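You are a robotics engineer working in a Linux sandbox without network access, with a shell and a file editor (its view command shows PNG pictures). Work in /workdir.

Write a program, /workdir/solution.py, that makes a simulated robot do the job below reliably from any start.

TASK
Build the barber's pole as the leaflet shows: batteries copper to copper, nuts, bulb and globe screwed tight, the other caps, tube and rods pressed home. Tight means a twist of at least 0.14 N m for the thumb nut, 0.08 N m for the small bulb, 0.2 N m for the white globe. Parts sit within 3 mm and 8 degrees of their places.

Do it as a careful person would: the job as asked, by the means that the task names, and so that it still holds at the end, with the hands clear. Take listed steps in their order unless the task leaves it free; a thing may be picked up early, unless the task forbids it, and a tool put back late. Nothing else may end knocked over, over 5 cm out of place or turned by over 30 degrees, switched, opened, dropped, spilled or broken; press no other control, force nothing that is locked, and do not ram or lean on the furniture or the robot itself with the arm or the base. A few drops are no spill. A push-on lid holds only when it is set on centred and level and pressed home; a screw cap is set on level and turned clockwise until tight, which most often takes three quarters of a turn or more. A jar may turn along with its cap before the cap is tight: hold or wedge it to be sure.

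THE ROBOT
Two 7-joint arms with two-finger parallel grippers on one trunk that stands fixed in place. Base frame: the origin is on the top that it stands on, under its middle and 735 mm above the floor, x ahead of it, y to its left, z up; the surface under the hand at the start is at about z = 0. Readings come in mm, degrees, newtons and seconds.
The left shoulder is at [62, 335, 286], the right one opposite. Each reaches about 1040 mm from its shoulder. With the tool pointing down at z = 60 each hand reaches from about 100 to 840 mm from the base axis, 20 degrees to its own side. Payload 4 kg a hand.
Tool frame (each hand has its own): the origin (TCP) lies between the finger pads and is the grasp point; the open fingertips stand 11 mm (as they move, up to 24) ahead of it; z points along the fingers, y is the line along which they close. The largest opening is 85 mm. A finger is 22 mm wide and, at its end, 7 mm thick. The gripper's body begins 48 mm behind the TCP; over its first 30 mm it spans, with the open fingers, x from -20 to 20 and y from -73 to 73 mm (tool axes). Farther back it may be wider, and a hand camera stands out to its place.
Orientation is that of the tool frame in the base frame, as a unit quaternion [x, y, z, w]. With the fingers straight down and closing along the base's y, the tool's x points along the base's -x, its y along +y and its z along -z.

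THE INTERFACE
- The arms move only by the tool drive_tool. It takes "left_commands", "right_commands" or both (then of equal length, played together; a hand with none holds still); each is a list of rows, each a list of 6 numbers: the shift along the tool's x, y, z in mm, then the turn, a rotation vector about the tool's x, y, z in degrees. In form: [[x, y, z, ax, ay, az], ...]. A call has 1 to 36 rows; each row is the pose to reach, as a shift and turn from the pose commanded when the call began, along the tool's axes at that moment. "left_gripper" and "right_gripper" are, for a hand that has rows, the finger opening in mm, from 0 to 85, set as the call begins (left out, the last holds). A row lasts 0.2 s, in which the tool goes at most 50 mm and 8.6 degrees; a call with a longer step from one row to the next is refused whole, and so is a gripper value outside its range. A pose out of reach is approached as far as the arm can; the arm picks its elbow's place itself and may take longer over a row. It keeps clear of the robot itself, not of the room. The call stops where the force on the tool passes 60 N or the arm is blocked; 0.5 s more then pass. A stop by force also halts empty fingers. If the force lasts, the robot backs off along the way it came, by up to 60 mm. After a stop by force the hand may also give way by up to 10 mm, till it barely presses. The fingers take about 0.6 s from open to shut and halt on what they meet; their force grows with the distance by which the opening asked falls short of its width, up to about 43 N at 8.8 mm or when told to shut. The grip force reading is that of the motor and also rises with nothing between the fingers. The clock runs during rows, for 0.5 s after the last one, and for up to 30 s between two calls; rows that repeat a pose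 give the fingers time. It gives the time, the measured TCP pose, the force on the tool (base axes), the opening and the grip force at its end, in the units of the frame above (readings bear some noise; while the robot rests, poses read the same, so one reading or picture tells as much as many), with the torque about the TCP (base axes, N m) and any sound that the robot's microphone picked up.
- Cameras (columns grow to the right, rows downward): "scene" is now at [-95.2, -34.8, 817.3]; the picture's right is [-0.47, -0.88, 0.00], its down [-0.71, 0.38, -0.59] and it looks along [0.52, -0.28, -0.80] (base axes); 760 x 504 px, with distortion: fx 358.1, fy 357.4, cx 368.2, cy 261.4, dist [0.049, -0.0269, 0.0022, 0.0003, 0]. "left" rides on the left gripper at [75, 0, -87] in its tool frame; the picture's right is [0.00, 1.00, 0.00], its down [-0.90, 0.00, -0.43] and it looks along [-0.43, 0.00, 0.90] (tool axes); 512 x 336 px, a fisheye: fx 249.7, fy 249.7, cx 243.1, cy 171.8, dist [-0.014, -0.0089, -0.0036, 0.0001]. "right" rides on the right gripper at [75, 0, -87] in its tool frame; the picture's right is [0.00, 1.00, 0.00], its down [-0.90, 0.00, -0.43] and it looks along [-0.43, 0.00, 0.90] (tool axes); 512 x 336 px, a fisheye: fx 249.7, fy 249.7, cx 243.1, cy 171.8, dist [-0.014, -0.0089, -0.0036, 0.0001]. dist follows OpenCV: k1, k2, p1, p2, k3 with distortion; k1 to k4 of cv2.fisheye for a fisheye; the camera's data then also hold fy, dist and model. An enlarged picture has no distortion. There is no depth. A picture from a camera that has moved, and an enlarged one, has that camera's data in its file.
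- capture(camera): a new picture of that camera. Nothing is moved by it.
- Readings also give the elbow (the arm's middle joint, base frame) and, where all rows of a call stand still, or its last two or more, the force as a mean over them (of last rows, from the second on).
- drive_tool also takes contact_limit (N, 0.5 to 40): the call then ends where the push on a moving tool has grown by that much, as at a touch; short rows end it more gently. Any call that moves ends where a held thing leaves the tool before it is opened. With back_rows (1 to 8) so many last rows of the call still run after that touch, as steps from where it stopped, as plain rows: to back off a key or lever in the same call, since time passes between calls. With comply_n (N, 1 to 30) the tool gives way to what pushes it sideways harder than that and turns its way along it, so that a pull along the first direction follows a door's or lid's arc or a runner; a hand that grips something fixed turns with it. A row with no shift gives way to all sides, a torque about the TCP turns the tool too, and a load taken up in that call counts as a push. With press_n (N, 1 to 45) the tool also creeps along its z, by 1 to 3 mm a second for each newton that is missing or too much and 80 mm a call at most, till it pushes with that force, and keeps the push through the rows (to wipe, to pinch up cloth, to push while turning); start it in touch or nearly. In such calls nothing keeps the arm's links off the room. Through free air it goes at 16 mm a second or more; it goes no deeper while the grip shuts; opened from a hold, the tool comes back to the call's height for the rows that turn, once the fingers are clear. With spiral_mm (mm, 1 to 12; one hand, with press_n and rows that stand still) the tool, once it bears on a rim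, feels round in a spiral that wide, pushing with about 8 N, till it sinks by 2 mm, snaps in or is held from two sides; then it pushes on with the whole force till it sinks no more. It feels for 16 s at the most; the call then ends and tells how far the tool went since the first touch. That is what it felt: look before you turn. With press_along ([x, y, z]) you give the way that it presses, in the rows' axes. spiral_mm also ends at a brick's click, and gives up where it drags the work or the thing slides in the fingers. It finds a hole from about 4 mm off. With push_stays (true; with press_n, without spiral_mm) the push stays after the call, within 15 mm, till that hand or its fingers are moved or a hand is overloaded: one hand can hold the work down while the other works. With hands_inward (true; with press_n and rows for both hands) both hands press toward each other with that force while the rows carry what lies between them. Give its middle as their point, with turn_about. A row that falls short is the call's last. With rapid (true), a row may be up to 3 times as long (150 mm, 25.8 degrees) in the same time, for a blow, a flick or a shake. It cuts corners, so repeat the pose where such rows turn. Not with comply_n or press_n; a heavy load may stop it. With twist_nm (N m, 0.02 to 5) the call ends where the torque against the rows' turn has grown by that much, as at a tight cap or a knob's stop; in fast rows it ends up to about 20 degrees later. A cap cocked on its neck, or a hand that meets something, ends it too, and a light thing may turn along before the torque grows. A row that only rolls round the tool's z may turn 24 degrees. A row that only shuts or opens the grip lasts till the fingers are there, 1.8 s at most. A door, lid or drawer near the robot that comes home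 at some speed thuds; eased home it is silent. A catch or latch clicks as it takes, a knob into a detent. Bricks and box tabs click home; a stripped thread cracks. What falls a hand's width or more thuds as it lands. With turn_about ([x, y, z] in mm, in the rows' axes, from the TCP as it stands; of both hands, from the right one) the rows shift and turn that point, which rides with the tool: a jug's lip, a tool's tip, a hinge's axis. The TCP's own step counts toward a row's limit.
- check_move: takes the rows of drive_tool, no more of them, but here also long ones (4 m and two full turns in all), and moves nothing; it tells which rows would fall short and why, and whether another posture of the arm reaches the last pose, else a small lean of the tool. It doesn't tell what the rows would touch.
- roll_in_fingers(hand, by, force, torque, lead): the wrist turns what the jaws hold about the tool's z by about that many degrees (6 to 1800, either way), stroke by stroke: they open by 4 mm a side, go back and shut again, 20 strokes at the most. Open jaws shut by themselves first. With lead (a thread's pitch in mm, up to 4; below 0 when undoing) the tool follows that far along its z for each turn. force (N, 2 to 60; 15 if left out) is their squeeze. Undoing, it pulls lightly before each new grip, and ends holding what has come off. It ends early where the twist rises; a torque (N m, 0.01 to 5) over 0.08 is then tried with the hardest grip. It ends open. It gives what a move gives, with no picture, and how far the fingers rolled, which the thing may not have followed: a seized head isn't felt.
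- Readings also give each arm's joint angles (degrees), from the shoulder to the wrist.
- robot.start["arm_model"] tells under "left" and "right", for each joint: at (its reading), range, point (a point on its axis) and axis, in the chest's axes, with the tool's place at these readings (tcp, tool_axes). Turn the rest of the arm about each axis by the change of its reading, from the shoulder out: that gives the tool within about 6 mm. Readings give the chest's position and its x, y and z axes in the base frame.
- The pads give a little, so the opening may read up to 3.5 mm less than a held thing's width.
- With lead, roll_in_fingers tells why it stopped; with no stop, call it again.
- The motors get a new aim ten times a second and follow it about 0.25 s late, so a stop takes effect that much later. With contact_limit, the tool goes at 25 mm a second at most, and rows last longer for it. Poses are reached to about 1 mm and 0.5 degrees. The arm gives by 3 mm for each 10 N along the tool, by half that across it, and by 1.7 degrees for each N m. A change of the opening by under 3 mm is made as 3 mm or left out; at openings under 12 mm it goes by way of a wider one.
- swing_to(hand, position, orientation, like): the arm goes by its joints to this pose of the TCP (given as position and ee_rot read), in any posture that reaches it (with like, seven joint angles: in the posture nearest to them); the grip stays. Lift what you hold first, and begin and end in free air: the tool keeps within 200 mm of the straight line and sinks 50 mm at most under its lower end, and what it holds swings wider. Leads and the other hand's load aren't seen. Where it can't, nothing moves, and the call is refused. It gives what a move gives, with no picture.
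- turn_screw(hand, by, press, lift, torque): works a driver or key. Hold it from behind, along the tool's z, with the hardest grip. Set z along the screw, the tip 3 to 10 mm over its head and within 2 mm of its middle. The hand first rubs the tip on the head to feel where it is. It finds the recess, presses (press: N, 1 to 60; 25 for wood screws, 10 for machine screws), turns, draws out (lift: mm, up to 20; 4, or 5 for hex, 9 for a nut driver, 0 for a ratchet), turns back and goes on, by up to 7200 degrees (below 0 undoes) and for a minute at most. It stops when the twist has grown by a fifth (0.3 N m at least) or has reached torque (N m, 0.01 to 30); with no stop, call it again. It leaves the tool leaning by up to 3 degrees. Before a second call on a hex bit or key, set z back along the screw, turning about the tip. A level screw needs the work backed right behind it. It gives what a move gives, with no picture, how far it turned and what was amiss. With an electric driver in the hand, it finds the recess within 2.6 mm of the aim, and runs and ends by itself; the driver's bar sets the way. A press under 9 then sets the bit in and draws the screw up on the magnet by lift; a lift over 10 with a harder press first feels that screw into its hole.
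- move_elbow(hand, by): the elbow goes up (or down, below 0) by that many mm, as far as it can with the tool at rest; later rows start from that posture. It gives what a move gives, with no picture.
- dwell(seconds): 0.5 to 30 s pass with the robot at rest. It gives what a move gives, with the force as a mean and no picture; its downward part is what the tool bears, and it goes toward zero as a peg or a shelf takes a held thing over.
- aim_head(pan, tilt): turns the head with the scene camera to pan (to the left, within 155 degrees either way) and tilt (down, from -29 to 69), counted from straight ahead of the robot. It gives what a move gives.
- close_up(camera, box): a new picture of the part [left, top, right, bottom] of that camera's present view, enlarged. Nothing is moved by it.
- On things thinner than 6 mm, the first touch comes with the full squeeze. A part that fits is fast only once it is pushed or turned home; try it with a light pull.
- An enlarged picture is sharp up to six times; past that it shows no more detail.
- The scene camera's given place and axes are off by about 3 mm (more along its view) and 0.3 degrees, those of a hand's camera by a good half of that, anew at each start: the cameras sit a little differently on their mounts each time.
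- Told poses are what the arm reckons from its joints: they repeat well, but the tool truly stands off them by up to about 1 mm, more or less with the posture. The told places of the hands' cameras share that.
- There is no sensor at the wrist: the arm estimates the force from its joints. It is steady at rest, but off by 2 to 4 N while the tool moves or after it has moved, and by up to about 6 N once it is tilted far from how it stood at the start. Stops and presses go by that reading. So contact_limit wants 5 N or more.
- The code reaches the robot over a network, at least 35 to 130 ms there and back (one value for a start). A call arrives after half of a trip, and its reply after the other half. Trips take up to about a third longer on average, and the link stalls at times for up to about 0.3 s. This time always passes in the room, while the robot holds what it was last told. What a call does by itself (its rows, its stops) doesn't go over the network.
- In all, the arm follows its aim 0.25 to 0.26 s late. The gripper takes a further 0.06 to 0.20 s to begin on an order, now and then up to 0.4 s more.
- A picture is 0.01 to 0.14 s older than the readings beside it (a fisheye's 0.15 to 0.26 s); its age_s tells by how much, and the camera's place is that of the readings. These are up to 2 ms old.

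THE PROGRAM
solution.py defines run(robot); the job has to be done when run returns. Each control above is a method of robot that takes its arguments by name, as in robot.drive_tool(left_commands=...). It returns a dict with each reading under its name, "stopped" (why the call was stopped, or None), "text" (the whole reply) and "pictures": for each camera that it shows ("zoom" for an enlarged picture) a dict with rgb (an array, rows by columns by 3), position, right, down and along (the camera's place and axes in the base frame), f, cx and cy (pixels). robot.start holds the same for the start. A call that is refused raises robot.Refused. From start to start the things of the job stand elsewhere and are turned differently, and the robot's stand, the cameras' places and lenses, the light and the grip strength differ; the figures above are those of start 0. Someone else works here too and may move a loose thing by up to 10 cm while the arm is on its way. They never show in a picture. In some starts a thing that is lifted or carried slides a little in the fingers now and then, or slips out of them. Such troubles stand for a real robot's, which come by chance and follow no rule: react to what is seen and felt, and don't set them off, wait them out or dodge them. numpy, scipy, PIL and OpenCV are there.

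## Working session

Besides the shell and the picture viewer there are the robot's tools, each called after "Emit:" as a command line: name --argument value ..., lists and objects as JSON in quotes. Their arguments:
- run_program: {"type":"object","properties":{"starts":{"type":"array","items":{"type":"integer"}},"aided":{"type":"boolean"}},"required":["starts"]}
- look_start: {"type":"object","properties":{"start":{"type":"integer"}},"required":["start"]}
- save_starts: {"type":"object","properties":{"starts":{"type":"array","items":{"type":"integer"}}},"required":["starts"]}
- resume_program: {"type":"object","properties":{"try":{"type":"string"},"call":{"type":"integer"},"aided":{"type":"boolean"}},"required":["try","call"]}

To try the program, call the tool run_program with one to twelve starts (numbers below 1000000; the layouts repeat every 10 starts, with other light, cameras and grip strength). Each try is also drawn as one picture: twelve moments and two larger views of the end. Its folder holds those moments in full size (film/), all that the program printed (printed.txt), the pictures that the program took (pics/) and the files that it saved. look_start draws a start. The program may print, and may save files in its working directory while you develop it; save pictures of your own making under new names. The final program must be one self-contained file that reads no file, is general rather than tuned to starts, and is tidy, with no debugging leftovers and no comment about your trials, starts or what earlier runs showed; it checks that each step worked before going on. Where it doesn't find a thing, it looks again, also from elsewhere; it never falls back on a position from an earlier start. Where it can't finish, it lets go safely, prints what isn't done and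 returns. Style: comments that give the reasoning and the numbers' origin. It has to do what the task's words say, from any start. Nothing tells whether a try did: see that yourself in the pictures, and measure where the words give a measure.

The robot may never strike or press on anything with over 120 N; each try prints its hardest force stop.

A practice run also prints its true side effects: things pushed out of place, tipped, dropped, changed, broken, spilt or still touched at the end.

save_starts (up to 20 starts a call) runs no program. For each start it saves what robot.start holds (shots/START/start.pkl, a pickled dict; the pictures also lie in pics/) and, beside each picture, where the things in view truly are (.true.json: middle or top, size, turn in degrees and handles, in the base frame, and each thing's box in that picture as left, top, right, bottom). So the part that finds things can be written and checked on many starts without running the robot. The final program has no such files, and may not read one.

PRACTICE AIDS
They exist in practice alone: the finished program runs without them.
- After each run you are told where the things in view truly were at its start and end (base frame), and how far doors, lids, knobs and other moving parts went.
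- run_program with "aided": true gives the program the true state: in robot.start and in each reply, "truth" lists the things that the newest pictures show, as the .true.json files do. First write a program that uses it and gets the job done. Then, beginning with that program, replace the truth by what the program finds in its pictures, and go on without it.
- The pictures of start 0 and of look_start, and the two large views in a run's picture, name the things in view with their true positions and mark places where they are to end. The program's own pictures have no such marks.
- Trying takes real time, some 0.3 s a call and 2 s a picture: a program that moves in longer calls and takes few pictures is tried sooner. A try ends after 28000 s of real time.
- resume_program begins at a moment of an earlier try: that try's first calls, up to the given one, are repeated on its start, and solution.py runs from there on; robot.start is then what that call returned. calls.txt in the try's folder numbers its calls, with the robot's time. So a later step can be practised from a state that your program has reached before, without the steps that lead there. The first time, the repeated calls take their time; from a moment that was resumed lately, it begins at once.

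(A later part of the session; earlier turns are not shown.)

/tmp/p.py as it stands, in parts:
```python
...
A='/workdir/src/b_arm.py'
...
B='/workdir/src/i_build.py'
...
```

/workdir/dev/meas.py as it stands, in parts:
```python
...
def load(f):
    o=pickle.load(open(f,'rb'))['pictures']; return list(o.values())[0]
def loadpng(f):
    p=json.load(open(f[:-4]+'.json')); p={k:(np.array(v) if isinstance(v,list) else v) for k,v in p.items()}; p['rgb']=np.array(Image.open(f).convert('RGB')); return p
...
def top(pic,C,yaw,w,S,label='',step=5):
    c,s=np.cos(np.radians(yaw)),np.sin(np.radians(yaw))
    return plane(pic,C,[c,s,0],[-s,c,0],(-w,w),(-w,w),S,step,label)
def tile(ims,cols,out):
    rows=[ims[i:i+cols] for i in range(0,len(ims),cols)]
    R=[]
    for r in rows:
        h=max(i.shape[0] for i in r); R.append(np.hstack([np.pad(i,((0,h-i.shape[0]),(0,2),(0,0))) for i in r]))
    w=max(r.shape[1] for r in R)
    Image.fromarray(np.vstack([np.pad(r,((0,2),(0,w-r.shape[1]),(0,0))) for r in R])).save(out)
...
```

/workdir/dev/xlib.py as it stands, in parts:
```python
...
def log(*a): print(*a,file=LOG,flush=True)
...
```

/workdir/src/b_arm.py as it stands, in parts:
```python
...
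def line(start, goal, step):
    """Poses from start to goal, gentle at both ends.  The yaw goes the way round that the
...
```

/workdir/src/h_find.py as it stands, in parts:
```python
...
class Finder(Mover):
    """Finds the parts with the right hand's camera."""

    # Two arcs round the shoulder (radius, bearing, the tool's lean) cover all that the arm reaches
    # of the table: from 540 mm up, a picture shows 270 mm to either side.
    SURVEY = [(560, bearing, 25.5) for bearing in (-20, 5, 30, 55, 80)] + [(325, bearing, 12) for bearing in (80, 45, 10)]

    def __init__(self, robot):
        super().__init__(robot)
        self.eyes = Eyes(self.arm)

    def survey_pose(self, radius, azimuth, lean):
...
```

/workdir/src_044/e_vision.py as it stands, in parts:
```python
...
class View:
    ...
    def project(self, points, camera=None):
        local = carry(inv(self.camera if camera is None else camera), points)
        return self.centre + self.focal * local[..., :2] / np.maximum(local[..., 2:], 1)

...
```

View /workdir/start0/pics/000_scene.png

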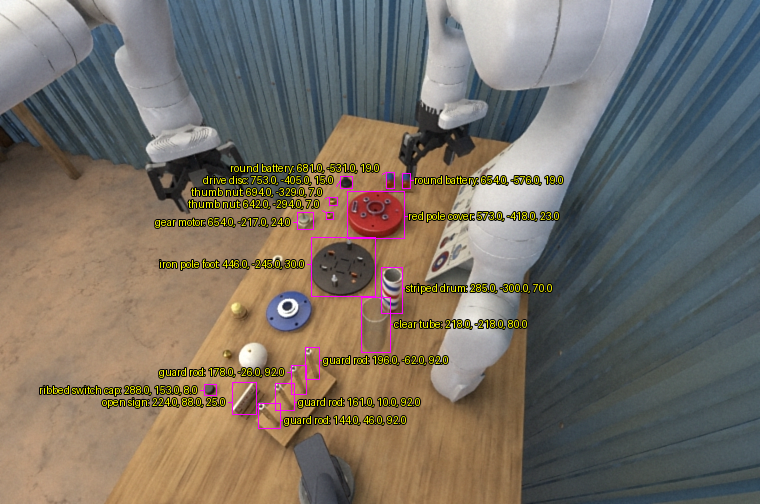

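```bash
cd /workdir; ls runs | tail -30; ls runs/046_start61 runs/046_start61/film; ls shots; cat dev/S.py; cat dev/fake.py; cat dev/lg.sh; cat dev/sub.py; nproc; free -g
```

```text
029_start52
029_start55
029_start58
030_start52
030_start58
031_start61
031_start63
031_start64
032_start61
032_start63
032_start64
033_start61
033_start63
033_start64
034_start61
034_start62
034_start64
035_start61
036_start61
037_start61
038_start61
039_start61
040_start61
041_start61
042_start62
043_start61
044_start61
045_start61
046_start61
047_start61
runs/046_start61:
calls.txt
film
film.png
log.txt
pics
printed.txt
solution.py

runs/046_start61/film:
00_904s.png
01_953s.png
02_953s.png
03_1008s.png
04_1062s.png
05_1118s.png
06_1118s.png
07_1178s.png
08_1243s.png
09_1313s.png
10_1313s.png
11_1354s.png
0
1
2
3
4
5
6
7
8
9
import glob,sys,pickle,json,time,os
sys.path.insert(0,'/workdir/dev')
for _f in sorted(glob.glob('/workdir/src/[a-y]_*.py')): exec(compile(open(_f).read(),_f,'exec'))
from PIL import Image
from meas import tile
TN={'iron pole foot':FOOT,'gear motor':MOTOR,'round battery':BATTERY,'red pole cover':COVER,'striped drum':DRUM,'open sign':SIGN,'thumb nut':NUT,'ribbed switch cap':KNOB,'drive disc':DISC,'clear tube':TUBE,'guard rod':ROD}
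def truth(s):
    return [(TN[t['name']],np.array(t['centre']),t['yaw']) for t in json.load(open(f'/workdir/shots/{s%10}/pics/000_scene.true.json'))['things']]
def zl(f,mount=np.eye(4)):
    return View(pickle.load(open(f,'rb'))['pictures']['zoom'],mount)
def draw(view,bodies,pose,im=None,S=1,screens=()):
    if im is None: im=cv2.resize(view.rgb,None,fx=S,fy=S,interpolation=cv2.INTER_CUBIC)
    P,D=seen_edges(bodies,carry(inv(pose),view.eye),max(3*view.pixel(pose[:3,3]),.8),list(screens)+view.fingers(pose))
    for u in view.project(carry(pose,P)): cv2.circle(im,(int(((u[0]+.5)*S-.5)*16),int(((u[1]+.5)*S-.5)*16)),10,(0,255,0),-1,cv2.LINE_AA,4)
    return im
def pv(f,mount=np.eye(4),opening=85):
    f=f[:-4] if f.endswith('.png') else f
    j=json.load(open(f+'.json')); j['rgb']=np.array(Image.open(f+'.png').convert('RGB'))
    C=shift(*j['position']); C[:3,:3]=Rotation.from_matrix(np.c_[j['right'],j['down'],j['along']]).as_matrix()
    return View(j,C@inv(CAMERA),CAMERA@mount,opening)
from S import *
import S
G=vars(S)
LOGS=[]
def log(*a): LOGS.append(' '.join(map(str,a)))
def rep(*a): pass
def tru(*a): return ''
def snd(*a): return ""
G.update(jl=rep,top=rep,lt=rep,zoomtruth=rep,snd=snd,log=log,rep=rep,tru=tru,NAMES={p:p.name for p in KIT})
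PARTS={p.name:p for p in KIT}
class Fake:
    class Refused(Exception): pass
    def __init__(s,layout):
        s.start=pickle.load(open(f'/workdir/shots/{layout}/start.pkl','rb')); s.now=dict(s.start); s.n=0
        s.T=shift(*s.now['right_position']); s.T[:3,:3]=Rotation.from_quat(s.now['right_ee_rot']).as_matrix(); s.L=shift(*s.now['left_position']); s.L[:3,:3]=Rotation.from_quat(s.now['left_ee_rot']).as_matrix(); s.w=85; s.t=0; s.b=None; s.worst={}; s.label=''; s.high=0
    def reply(s,**k):
        s.n+=1; s.now=dict(s.now,left_position=s.L[:3,3].tolist(),left_ee_rot=Rotation.from_matrix(s.L[:3,:3]).as_quat().tolist(),right_ft_torque=[0,0,0.5*(s.w in (23,60))],right_position=s.T[:3,3].tolist(),right_ee_rot=Rotation.from_matrix(s.T[:3,:3]).as_quat().tolist(),right_grip_width=s.w,stopped=None,clock=s.t,heard='',text=''); s.now.update(k); return s.now
    def drive_tool(s,right_commands=None,left_commands=None,right_gripper=None,**k):
        if right_commands is None:
            T0=s.L; last=np.eye(4); assert len(left_commands)<=36
            for r in left_commands:
                M=moving(*r); d=inv(last)@M; last=M
                assert np.linalg.norm(d[:3,3])<=50.01 and np.linalg.norm(rotvec(d))<=8.61,d
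                s.t+=.2
            s.L=T0@M; s.t+=.5
            return s.reply(left_grip_width=max(k.get('left_gripper',s.now['left_grip_width']),4.8))
        assert len(right_commands)<=36
        if right_gripper is not None:
            s.w=right_gripper
            for t in s.b.things:
                if t.part in HOLDS:
                    h=HOLDS[t.part]; pose=s.T@t.held if t.held is not None else t.pose
                    if np.linalg.norm(carry(pose,[0,0,h.tips])-carry(s.T,[0,0,tip_reach(h.width)]))<12: s.w=max(s.w,h.width)
        last=np.eye(4); T0=s.T
        for r in right_commands:
            M=moving(*r); d=inv(last)@M; rv=rotvec(d); last=M
            assert np.linalg.norm(d[:3,3])<=50.01,d
            assert np.linalg.norm(rv)<=8.61 or (np.linalg.norm(rv[:2])<.1 and abs(rv[2])<=24),rv
            s.T=T0@M; s.t+=0.2 if 'contact_limit' not in k else max(.2,np.linalg.norm(d[:3,3])/25)
            if not reachable(s.T) and s.label and not 145<=abs(wrist_roll(s.T))<150: s.worst[s.label+' unreach']=1; log('    UNREACH',s.T[:3,3].round(),'roll %.0f'%wrist_roll(s.T),'span %.0f'%np.linalg.norm(carry(s.T,[0,0,-WRIST_BACK])-SHOULDER))
            if np.linalg.norm(d[:3,3])>9 and s.b.things:
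                near=[t for t in s.b.things if t.held is None and apart(t.pose,s.T)<12 and not t.built]
                g=s.b.gap([s.T],s.w,s.b.obstacles(*near)); s.worst[s.label]=min(s.worst.get(s.label,99),g)
                if g<4.5: log('    TIGHT %.1f'%g,s.T[:3,3].round(),'w %.0f'%s.w,bool(s.b.carried),[t.part.name for t in s.b.things if t.held is None and t not in near and s.b.gap([s.T],s.w,carry(t.pose,t.part.cloud))<4.5])
        s.t+=0.5
        return s.reply(heard='snap' if 'press_n' in k else '')
    def swing_to(s,hand,position,orientation,like):
        T=shift(*position); T[:3,:3]=Rotation.from_quat(orientation).as_matrix(); setattr(s,'T' if hand=='right' else 'L',T); return s.reply()
    def move_elbow(s,**k): return s.reply()
    def roll_in_fingers(s,**k): s.t+=8; return s.reply(stopped='the twist at the wrist rose to the torque asked for',**{'fingers rolled':5})
class V:
    def __init__(s,eye): s.eye=eye
def play(layout,lay):
    G.update(fit=lambda v,b,p,**k:(p,.9),fit_mount=lambda v,b,p:(CAMERA,p))
    Eyes.picture=lambda s,p,h:V((s.arm.pose@CAMERA)[:3,3])
    def search(v,part,centre,radius,count=4,rest=None):
        return [(0.9,upright(x,y,part.rest,w)) for n,x,y,w in lay if n==part.name and math.hypot(x-centre[0],y-centre[1])<radius]
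    G['search']=search
    Arm.lift_elbow=lambda s: None
    r=Fake(layout); b=Builder(r); r.b=b; b.get_ready()
    for k,seat in enumerate(SEATS):
        r.label='%d'%k; b.step(seat)
    b.arm.loose=12; r.label='mend'; b.mend()
    return r
if __name__=='__main__':
    L=json.load(open('layouts.json'))
    for l in sys.argv[1:]:
        t=time.time(); LOGS.clear()
        try:
            r=play(int(l),L[l]); print(l,'cpu %.0f sim %.0f calls %d'%(time.time()-t,r.t,r.n),{k:round(v) for k,v in r.worst.items() if v<9})
        except Trouble as x: print(l,'TROUBLE',x)
        print('   ',' | '.join(s.strip() for s in LOGS if s.startswith((' rolls',' steady')) or (s.startswith(' plan') and (' lean 0' not in s or int(s.split()[1])>45))))
        open(f'/tmp/fake{l}.log','w').write('\n'.join(LOGS))
#!/bin/bash
grep -v travel $1/log.txt | grep -v '^stock' | grep -v '^ plan' | sed 's/stopped: the twist at the wrist rose to the torque asked for/TORQUE/; s/fingers rolled/rolled/' | cut -c1-${2:-140}
def sub(f,a,b,n=1):
    f=f if '/' in f else '/workdir/src/'+f
    s=open(f).read(); assert s.count(a)>=1,(f,a); open(f,'w').write(s.replace(a,b) if n==0 else s.replace(a,b,n))
def between(f,a,b,new):
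    f=f if '/' in f else '/workdir/src/'+f
    s=open(f).read(); i=s.index(a); j=len(s) if b is None else s.index(b,i+1); open(f,'w').write(s[:i]+new+s[j:])
2
               total        used        free      shared  buff/cache   available
Mem:               3           0           3           0           0           3
Swap:              0           0           0
```

```bash
cd /workdir; ls runs/034_start62/pics | head -80; cat dev/meas.py | head -60; head -40 runs/034_start62/log.txt
```

```text
000_left.json
000_left.png
000_right.json
000_right.png
000_scene.json
000_scene.png
007_zoom.json
007_zoom.png
009_zoom.json
009_zoom.png
012_zoom.json
012_zoom.png
015_zoom.json
015_zoom.png
017_zoom.json
017_zoom.png
020_zoom.json
020_zoom.png
022_zoom.json
022_zoom.png
025_zoom.json
025_zoom.png
028_zoom.json
028_zoom.png
030_zoom.json
030_zoom.png
033_zoom.json
033_zoom.png
035_zoom.json
035_zoom.png
038_zoom.json
038_zoom.png
040_zoom.json
040_zoom.png
043_zoom.json
043_zoom.png
045_zoom.json
045_zoom.png
048_zoom.json
048_zoom.png
050_zoom.json
050_zoom.png
052_zoom.json
052_zoom.png
055_zoom.json
055_zoom.png
059_zoom.json
059_zoom.png
061_zoom.json
061_zoom.png
065_zoom.json
065_zoom.png
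070_zoom.json
070_zoom.png
071_zoom.json
071_zoom.png
078_zoom.json
078_zoom.png
082_zoom.json
082_zoom.png
084_zoom.json
084_zoom.png
087_zoom.json
087_zoom.png
090_zoom.json
090_zoom.png
094_zoom.json
094_zoom.png
095_zoom.json
095_zoom.png
100_zoom.json
100_zoom.png
103_zoom.json
103_zoom.png
105_zoom.json
105_zoom.png
107_zoom.json
107_zoom.png
111_zoom.json
111_zoom.png
import sys; sys.path.insert(0,'/workdir/dev')
from lib0 import *
def load(f):
    o=pickle.load(open(f,'rb'))['pictures']; return list(o.values())[0]
def loadpng(f):
    p=json.load(open(f[:-4]+'.json')); p={k:(np.array(v) if isinstance(v,list) else v) for k,v in p.items()}; p['rgb']=np.array(Image.open(f).convert('RGB')); return p
def plane(pic,C,u,v,ru,rv,S,step=5,label=''):
    a=np.arange(ru[0],ru[1],1/S); bb=np.arange(rv[1],rv[0],-1/S)
    A,Bv=np.meshgrid(a,bb)
    P=np.array(C,float)+A.reshape(-1,1)*np.array(u)+Bv.reshape(-1,1)*np.array(v)
    uv=project(pic,P).astype(np.float32).reshape(A.shape+(2,))
    im=cv2.remap(pic['rgb'],uv[...,0],uv[...,1],cv2.INTER_CUBIC)
    g=im.copy()
    for x in np.arange(np.ceil(ru[0]/step)*step,ru[1],step):
        X=int(round((x-ru[0])*S)); cv2.line(g,(X,0),(X,im.shape[0]),(0,255,255),1)
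    for y in np.arange(np.ceil(rv[0]/step)*step,rv[1],step):
        Y=int(round((rv[1]-y)*S)); cv2.line(g,(0,Y),(im.shape[1],Y),(0,255,255),1)
    im=cv2.addWeighted(im,.72,g,.28,0)
    for x in np.arange(np.ceil(ru[0]/step/2)*step*2,ru[1],step*2):
        cv2.putText(im,'%d'%x,(int((x-ru[0])*S)-8,im.shape[0]-4),0,.4,(255,255,255),1)
    for y in np.arange(np.ceil(rv[0]/step/2)*step*2,rv[1],step*2):
        cv2.putText(im,'%d'%y,(2,int((rv[1]-y)*S)+4),0,.4,(255,255,255),1)
    cv2.putText(im,label,(30,14),0,.5,(255,255,0),1)
    return im
def side(pic,C,w,rz,S,label='',step=5):
    d=np.array([C[0],C[1],0.])-pic['position']; d[2]=0; d/=np.linalg.norm(d)
    return plane(pic,[C[0],C[1],0],[d[1],-d[0],0],[0,0,1],(-w,w),rz,S,step,label)
def top(pic,C,yaw,w,S,label='',step=5):
    c,s=np.cos(np.radians(yaw)),np.sin(np.radians(yaw))
    return plane(pic,C,[c,s,0],[-s,c,0],(-w,w),(-w,w),S,step,label)
def tile(ims,cols,out):
    rows=[ims[i:i+cols] for i in range(0,len(ims),cols)]
    R=[]
    for r in rows:
        h=max(i.shape[0] for i in r); R.append(np.hstack([np.pad(i,((0,h-i.shape[0]),(0,2),(0,0))) for i in r]))
    w=max(r.shape[1] for r in R)
    Image.fromarray(np.vstack([np.pad(r,((0,2),(0,w-r.shape[1]),(0,0))) for r in R])).save(out)
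def tri(obs):
    A=np.zeros((3,3)); b=np.zeros(3)
    for pic,uv in obs:
        d=rays(pic,uv)[0]; M=np.eye(3)-np.outer(d,d); A+=M; b+=M@pic['position']
    return np.linalg.solve(A,b)
  travel 429 [429, 429] 429
  travel 429 [429, 429] 429
  travel 428 [428, 428] 429
  travel 428 [428, 428] 429
  travel 428 [428, 428] 429
  travel 429 [429, 429] 436
  travel 436 [436, 436] 436
  travel 436 [436, 436] 436
stock 1.26 white globe [259.  91.] 0
stock 1.22 striped drum [ 267. -140.] 0
stock 1.19 lamp holder [438.  29.] 0
stock 1.18 blue top plate [327. -21.] 42
stock 1.17 sign [149.  99.] 127
stock 1.17 switch cap [316. 196.] 0
stock 1.06 clear tube [192. -39.] 0
stock 1.04 motor [ 616. -237.] 131
stock 1.03 thumb nut [ 678. -192.] 0
stock 1.02 red cover [ 559. -362.] 129
stock 0.99 thumb nut [ 604. -137.] 0
stock 0.99 drive disc [ 821. -349.] 0
stock 0.99 iron foot [ 420. -205.] 128
stock 0.94 bulb [397.  82.] 0
stock 0.89 brass finial [319. 134.] 0
stock 0.85 battery [ 678. -502.] 132
stock 0.78 battery [ 639. -537.] 131
stock 0.60 guard rod [ 156. -152.] 0
stock 0.57 guard rod [ 77. -62.] 0
stock 0.55 guard rod [104. -93.] 0
stock 0.51 guard rod [ 132. -121.] 0
  travel 436 [436, 188] 188
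 close look iron foot [(0.62, [413.8, -205.8], 127.7)]
  travel 187 [187, 132] 132
  travel 132 [132, 132] 132
  travel 131 [131, 131] 252
  travel 252 [252, 132] 132
  travel 132 [132, 132] 132
  travel 132 [132, 132] 252
  travel 251 [251, 132] 132
  travel 132 [132, 132] 132
  travel 131 [131, 131] 132
```

```bash
cd /workdir/dev; cat > t30.py <<'E'
from meas import *
import glob
fs=sorted(glob.glob('/workdir/runs/034_start62/pics/*_zoom.png'))[:8]
ims=[np.array(Image.open(f).convert('RGB')) for f in fs]
print([i.shape for i in ims])
tile([cv2.resize(i,None,fx=.62,fy=.62,interpolation=cv2.INTER_AREA) for i in ims],4,'/tmp/a.png')
E
python t30.py
```

```text
[(512, 512, 3), (512, 512, 3), (512, 512, 3), (512, 512, 3), (512, 512, 3), (512, 512, 3), (512, 512, 3), (512, 512, 3)]
```

View /tmp/a.png

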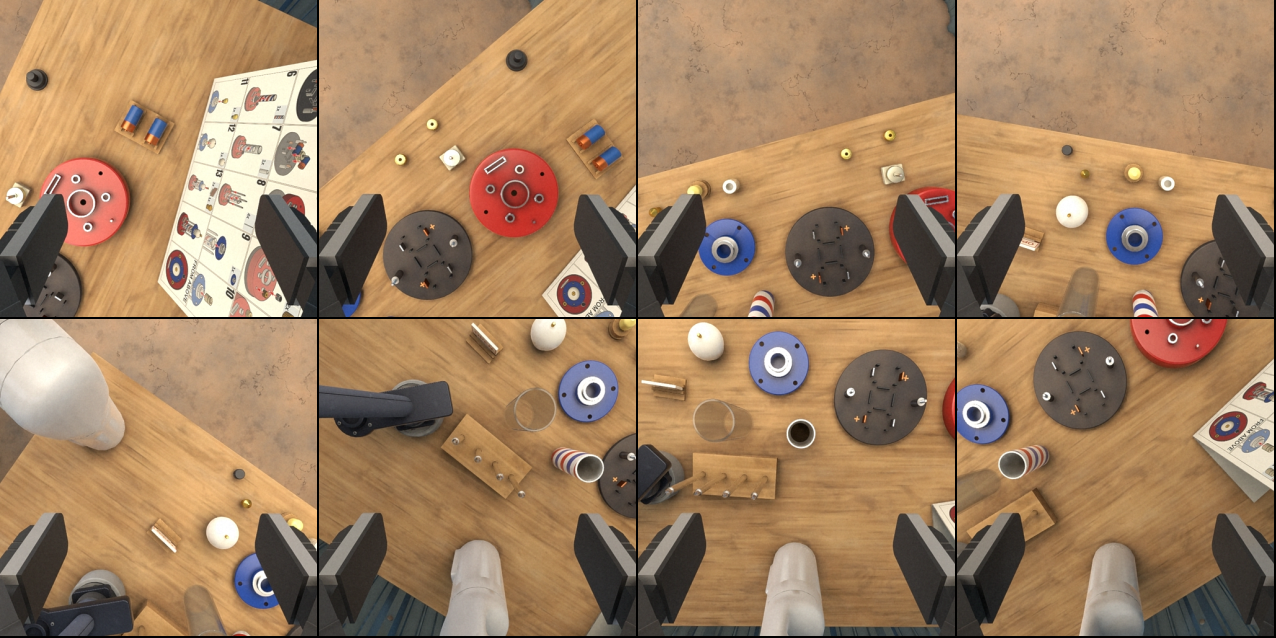

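```bash
cd /workdir/dev; cat > t30.py <<'E'
from meas import *
import glob
run='/workdir/runs/034_start62/'
fs=sorted(glob.glob(run+'pics/*_zoom.png'),key=lambda f:int(f.split('/')[-1].split('_')[0]))
P=[loadpng(f) for f in fs[:8]]
ims=[top(P[0],[658.5,-519.5,12],131,60,3.2,'tray z12',10),top(P[6],[117,-107,30],131,100,2,'block z30',10),top(P[3],[397,82,15],131,40,4.8,'bulb z15',10),top(P[6],[149,99,14],127,60,3.2,'sign z14',10),
     top(P[5],[117,-107,30],131,100,2,'block z30',10),top(P[5],[149,99,14],127,60,3.2,'sign z14',10)]
tile(ims,3,'/tmp/a.png')
for f in fs[8:]:
    j=json.load(open(f[:-4]+'.json')); p=np.array(j['position']); a=np.array(j['along']); q=p+a*(20-p[2])/a[2]
    for n,c in (('tray',(658,-519)),('block',(117,-107)),('bulb',(397,82)),('sign',(149,99))):
        if np.hypot(*(q[:2]-c))<80: print(n,f.split('/')[-1],p.round(),a.round(2),round(j['f']))
E
python t30.py; ls ../runs/046_start61/pics | tail -30
```

```text
tray 061_zoom.png [ 724. -556.  161.] [-0.29  0.32 -0.9 ] 906
tray 065_zoom.png [ 725. -556.  123.] [-0.29  0.32 -0.9 ] 676
tray 087_zoom.png [ 686. -590.  161.] [-0.28  0.33 -0.9 ] 905
tray 090_zoom.png [ 686. -590.  122.] [-0.29  0.32 -0.9 ] 672
block 300_zoom.png [203.  31. 285.] [-0.08 -0.42 -0.9 ] 771
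block 303_zoom.png [203.  30. 235.] [-0.08 -0.42 -0.9 ] 612
603_zoom.json
603_zoom.png
632_zoom.json
632_zoom.png
635_zoom.json
635_zoom.png
637_zoom.json
637_zoom.png
640_zoom.json
640_zoom.png
647_zoom.json
647_zoom.png
648_zoom.json
648_zoom.png
659_zoom.json
659_zoom.png
661_zoom.json
661_zoom.png
664_zoom.json
664_zoom.png
667_zoom.json
667_zoom.png
670_zoom.json
670_zoom.png
673_zoom.json
673_zoom.png
674_zoom.json
674_zoom.png
691_zoom.json
691_zoom.png
```

View /tmp/a.png

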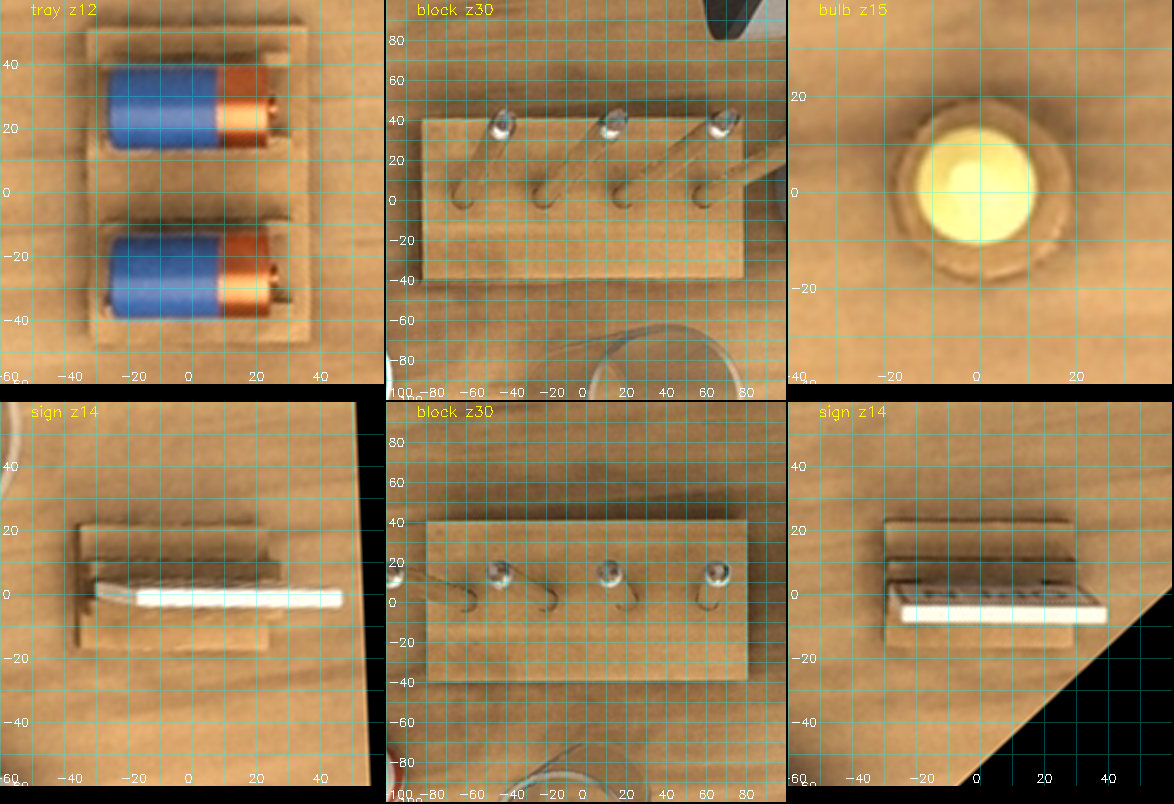

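```bash
cd /workdir; python - <<'E'
import glob,re,collections
D=collections.defaultdict(list);W=collections.defaultdict(list);H=collections.defaultdict(list);ST=collections.defaultdict(list);EA=collections.defaultdict(list)
for f in sorted(glob.glob('runs/0[34]*/log.txt')):
    cur=None
    for l in open(f):
        if l.startswith('=='): cur=' '.join(l.split('#')[0].split()[3:])
        m=re.match(r' inspect ([\d.]+) \[(.*?)\]',l)
        if m: D[cur].append((m[1],'%.1f'%float(m[2].split()[2])))
        m=re.match(r' work ([\d.]+) \[(.*?)\]',l)
        if m: v=[float(x) for x in m[2].split()]; W[cur].append((m[1],'%.1f'%(v[0]**2+v[1]**2)**.5))
        m=re.match(r' still there ([\d.]+) \[(.*?)\]',l)
        if m: ST[cur].append((m[1],'%.1f'%float(m[2].split()[2])))
        m=re.match(r'  eased #\d+ \[(.*?)\]',l)
        if m: EA[cur].append('%.1f'%float(m[1].split()[2]))
for n,X in (('inspect',D),('work',W),('still',ST)):
    print(n)
    for k,v in X.items(): print(' ',k,' '.join('%s/%s'%e for e in v[-14:]))
print('eased')
for k,v in EA.items(): print(' ',k,' '.join(v[-14:]))
E
grep -h -B8 -A3 'TROUBLE' runs/03[123]_start63/log.txt runs/029*/log.txt runs/030*/log.txt | grep 'TROUBLE\|==' | cut -c1-150 | head -50
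```

```text
inspect
  battery 0.76/-0.4 0.74/0.2 0.72/-1.2 0.73/0.2 0.77/-1.0 0.77/-0.0 0.83/-0.6 0.79/0.0 0.80/-1.4 0.78/-0.0 0.77/-1.0 0.74/0.1
  motor 0.75/-0.1 0.64/2.2 0.77/-0.3 0.74/0.5 0.72/-1.1
  red cover 0.51/-1.8 0.55/-1.5 0.60/-0.6 0.71/-0.4 0.67/0.1
  thumb nut 0.54/-1.2 0.53/-1.5 0.53/-0.9 0.55/-0.5 0.53/-0.8 0.51/-0.1 0.48/-0.7
  switch cap 0.53/-0.4 0.52/-0.0 0.51/-0.6
  drive disc 0.70/-0.1 0.71/0.6 0.73/-3.3
  striped drum 0.59/-1.7 0.73/-1.0 0.74/-0.8
  clear tube 0.64/-1.3 0.69/-0.7 0.69/-1.0
  guard rod 0.78/-0.1 0.79/0.3 0.76/-0.8 0.80/-0.3 0.79/-0.9 0.81/-0.6 0.80/-0.4 0.80/-0.4 0.79/-0.8
  blue top plate 0.61/0.3 0.76/-0.5
  lamp holder 0.87/-0.7 0.86/-0.0
  bulb 0.79/-3.1
  None 0.71/-0.6 0.78/-3.0
  white globe 0.89/0.1
  brass finial 0.87/0.9
  sign 0.73/-3.1
work
  battery 0.66/0.6 0.76/0.6 0.61/0.1 0.68/0.4 0.59/1.0 0.73/0.3 0.65/0.4 0.78/0.0 0.65/0.4 0.78/0.4 0.59/0.4 0.74/0.2
  motor 0.68/1.3 0.67/0.1 0.61/0.3 0.63/0.2 0.64/0.6 0.58/0.5 0.68/0.2 0.73/0.1 0.67/0.1
  red cover 0.00/0.0 0.46/5.5 0.00/0.0 0.45/0.5 0.37/4.8
  thumb nut 0.51/0.4 0.73/1.4 0.73/1.0 0.55/0.1 0.74/0.4 0.64/0.3 0.73/0.1 0.49/0.0
  switch cap 0.68/0.4 0.68/0.1 0.69/0.4
  drive disc 0.69/1.1 0.71/0.3 0.68/0.5
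  striped drum 0.66/0.2 0.68/0.2 0.65/0.4
  clear tube 0.69/0.9 0.69/0.2 0.65/0.2
  guard rod 0.64/1.3 0.56/1.2 0.69/0.9 0.61/1.2 0.68/0.1 0.58/0.3 0.68/0.5 0.63/0.2 0.66/0.1
  blue top plate 0.42/0.7 0.42/0.5
  lamp holder 0.68/1.3 0.76/0.1
  bulb 0.71/1.0 0.76/0.6
  white globe 0.65/0.3 0.68/0.5 0.68/0.1 0.68/0.2
  brass finial 0.72/0.2
  sign 0.52/1.0
still
  battery 0.75/-0.2 0.77/-0.1 0.71/-0.3 0.68/-0.2 0.72/0.1 0.68/0.2 0.82/-0.3 0.78/0.2 0.76/0.2 0.75/0.4 0.75/0.1 0.78/-0.1
  motor 0.72/0.3 0.75/-0.3 0.72/-0.2 0.75/-0.7 0.75/-0.9 0.74/-0.7
  red cover 0.61/-0.6 0.72/-0.2 0.58/-1.1 0.70/-0.3 0.70/-0.3
  thumb nut 0.59/-0.4 0.53/-0.7 0.54/0.5 0.56/0.5 0.58/0.6 0.51/-0.2 0.59/-0.7 0.52/-0.9 0.59/-0.5 0.51/-0.8 0.53/-0.9
  switch cap 0.54/0.8 0.53/0.5 0.50/0.5
  drive disc 0.72/-0.3 0.72/-0.9 0.79/-0.9
  striped drum 0.65/-1.3 0.65/-1.2 0.71/-0.7
  clear tube 0.58/0.2 0.64/-0.9 0.62/-1.1
  guard rod 0.77/-1.6 0.75/-0.1 0.79/-0.3 0.79/-0.7 0.71/-0.5 0.73/-0.7 0.78/-0.2 0.80/-0.7 0.77/-0.6
  blue top plate 0.77/-0.2 0.80/-0.2
  lamp holder 0.86/-0.5 0.87/-0.9
  bulb 0.76/-1.9 0.70/0.1
  white globe 0.88/-0.9 0.89/-0.6 0.89/-0.8 0.86/-0.1
  brass finial 0.81/0.3
  sign 0.73/2.3
eased
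  battery 0.0 0.0 0.0 0.0 0.0 0.0 0.0 0.0 0.1 0.0 0.0 0.0
  motor 0.0 0.0 0.0 0.0 0.0
  red cover 0.0 0.0 0.0 0.0 0.0
  thumb nut 0.0 0.0 0.0 0.0 0.0 0.0 0.0 0.0
  switch cap -0.0 0.1 -0.0
  drive disc 0.4 0.1 0.1
  striped drum 0.0 0.0 0.0
  clear tube -0.0 -0.0 0.0
  guard rod 0.0 0.0 0.0 -0.1 -0.0 0.0 0.0 0.0 0.1
  blue top plate 0.1 0.1
  lamp holder 0.1 -0.1
  bulb 0.0 0.0
  white globe 0.0 0.0 0.0 0.0
  brass finial 0.0
  sign 0.0
TROUBLE the thumb nut slipped out of the fingers [ 623. -258.   20.] T(624 -255 z0 y152 t0)
== 4 the thumb nut #122 t197
TROUBLE the thumb nut slipped out of the fingers [ 554. -255.   50.] T(588 -220 z0 y102 t0)
== 4 the thumb nut #135 t213
TROUBLE the thumb nut does not come tight [ 451. -252.   46.] T(450 -251 z46 y-156 t180)
== 4 the thumb nut #188 t526
TROUBLE the thumb nut does not come tight [ 451. -252.   46.] T(451 -249 z46 y22 t180)
TROUBLE the guard rod does not go into its place [ 412. -249.   70.] T(412 -245 z75 y-91 t3)
== 11 the guard rod #338 t702
TROUBLE the blue top plate does not go into its place [ 418. -203.  230.] 
== 14 the blue top plate #422 t857
TROUBLE the blue top plate does not go into its place [ 418. -204.  231.] 
== 14 the blue top plate #438 t910
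TROUBLE the brass finial does not go into its place [ 418. -203.  304.] 
== 18 the brass finial #553 t1347
TROUBLE the fingers did not get hold of the red cover [ 607. -405.    0.] T(558 -387 z0 y123 t0)
== 3 the red cover #95 t183
TROUBLE the arm fell short of its goal [ 481. -214.   46.] T(481 -215 z46 y133 t0)
== 9 the clear tube #277 t607
TROUBLE the hand cannot get at the clear tube [ 481. -214.    0.] T(481 -215 z46 y133 t0)
== 9 the clear tube #279 t610
TROUBLE the hand cannot get at the clear tube [ 481. -214.    0.] T(481 -215 z46 y133 t0)
== 9 the clear tube #281 t612
TROUBLE the hand cannot get at the clear tube [ 481. -214.    0.] T(481 -215 z46 y133 t0)
TROUBLE the thumb nut slipped out of the fingers [ 580. -246.   51.] T(635 -256 z-3 y84 t90)
== 4 the thumb nut #112 t199
TROUBLE the thumb nut is nowhere to be seen [ 580. -246.    0.] T(635 -256 z-4 y84 t90)
== 4 the thumb nut #153 t254
TROUBLE the thumb nut is nowhere to be seen [ 580. -246.    0.] T(635 -256 z-4 y84 t90)
== 4 the thumb nut #194 t311
TROUBLE the thumb nut is nowhere to be seen [ 580. -246.    0.] T(635 -256 z-4 y84 t90)
```

```bash
cd /workdir/dev; cat > t31.py <<'E'
from meas import *
import glob,re
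L=json.load(open('layouts.json'))
best={}
for r in sorted(glob.glob('/workdir/runs/0*_start*')):
    s=int(r.split('start')[1]); fs=sorted(glob.glob(r+'/pics/*_zoom.png'),key=lambda f:int(f.split('/')[-1].split('_')[0]))[:8]
    hi=[f for f in fs if json.load(open(f[:-4]+'.json'))['position'][2]>480]
    if len(hi)>=7: best[s%10]=hi
ims=[]
for l in range(10):
    lay=L[str(l)]; foot=next(np.array(e[1:3]) for e in lay if e[0]=='iron foot'); rods=np.array([e[1:3] for e in lay if e[0]=='guard rod'])
    cov=next(np.array(e[1:3]) for e in lay if e[0]=='red cover')
    u=np.linalg.svd(rods-rods.mean(0))[2][0]; u*=np.sign(u@(foot-cov)); v=np.array([u[1],-u[0]])
    loc=lambda p:((np.array(p)-foot)@np.c_[u,v]).round()
    print(l,'dir %.1f'%np.degrees(np.arctan2(u[1],u[0])),'shoulder',loc([62,-335]),'cover',loc(cov),'rods',loc(rods.mean(0)),'bat',loc(np.mean([e[1:3] for e in lay if e[0]=='battery'],0)),'vmax',max(loc(e[1:3])[1] for e in lay),l in best and best[l][0].split('/')[3])
    if l not in best: continue
    S=.4; a=np.arange(520,-620,-1/S); b=np.arange(330,-480,-1/S); A,B=np.meshgrid(a,b)
    P=np.c_[foot+A.reshape(-1,1)*u+B.reshape(-1,1)*v,np.zeros(A.size)]
    im=np.zeros(A.shape+(3,),np.uint8); w=np.full(A.shape,1e9)
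    for f in best[l]:
        p=loadpng(f); uv=project(p,P).astype(np.float32).reshape(A.shape+(2,))
        ok=(uv>2).all(-1)&(uv<509).all(-1)&((uv[...,1]<300)|(abs(uv[...,0]-256)<130))
        d=np.where(ok,np.linalg.norm(P[:,:2]-p['position'][:2],axis=1).reshape(A.shape),1e9)
        m=d<w; im[m]=cv2.remap(cv2.GaussianBlur(p['rgb'],(0,0),.8),uv[...,0],uv[...,1],cv2.INTER_LINEAR)[m]; w[m]=d[m]
    g=im.copy()
    for x in range(-600,600,100): cv2.line(g,(int((520-x)*S),0),(int((520-x)*S),999),(0,255,255),1+(x==0))
    for y in range(-400,400,100): cv2.line(g,(0,int((330-y)*S)),(999,int((330-y)*S)),(0,255,255),1+(y==0))
    im=cv2.addWeighted(im,.75,g,.25,0); cv2.putText(im,str(l),(5,20),0,.7,(255,255,0),2); ims.append(im)
tile(ims,3,'/tmp/a.png')
E
python t31.py
```

```text
0 dir 115.7 shoulder [  83. -384.] cover [-213.   43.] rods [ 332. -147.] bat [-375.   68.] vmax 210.0 007_start10
1 dir 134.2 shoulder [ 197. -328.] cover [-225.  -29.] rods [347. -47.] bat [-403.  -66.] vmax 157.0 034_start61
2 dir 131.7 shoulder [ 140. -351.] cover [-208.    1.] rods [ 273. -164.] bat [-389.  -29.] vmax 202.0 034_start62
3 dir 132.0 shoulder [ 132. -347.] cover [-212.  -15.] rods [404. -41.] bat [-425.   56.] vmax 203.0 031_start63
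4 dir 128.4 shoulder [ 108. -363.] cover [-237.  -20.] rods [347. -72.] bat [-423.    2.] vmax 219.0 034_start64
5 dir 130.0 shoulder [ 176. -400.] cover [-228.  -25.] rods [ 307. -208.] bat [-395.   59.] vmax 185.0 029_start55
6 dir 133.1 shoulder [ 125. -358.] cover [-226.   -3.] rods [328. -62.] bat [-421.  -73.] vmax 180.0 007_start16
7 dir 134.6 shoulder [ 101. -334.] cover [-231.  -20.] rods [354. -37.] bat [-408.   62.] vmax 216.0 026_start27
8 dir 141.8 shoulder [ 216. -352.] cover [-182.  -72.] rods [ 288. -145.] bat [-354.  -64.] vmax 194.0 029_start58
9 dir 139.6 shoulder [ 223. -312.] cover [-195.   -6.] rods [ 317. -110.] bat [-417.  -57.] vmax 239.0 007_start19
```

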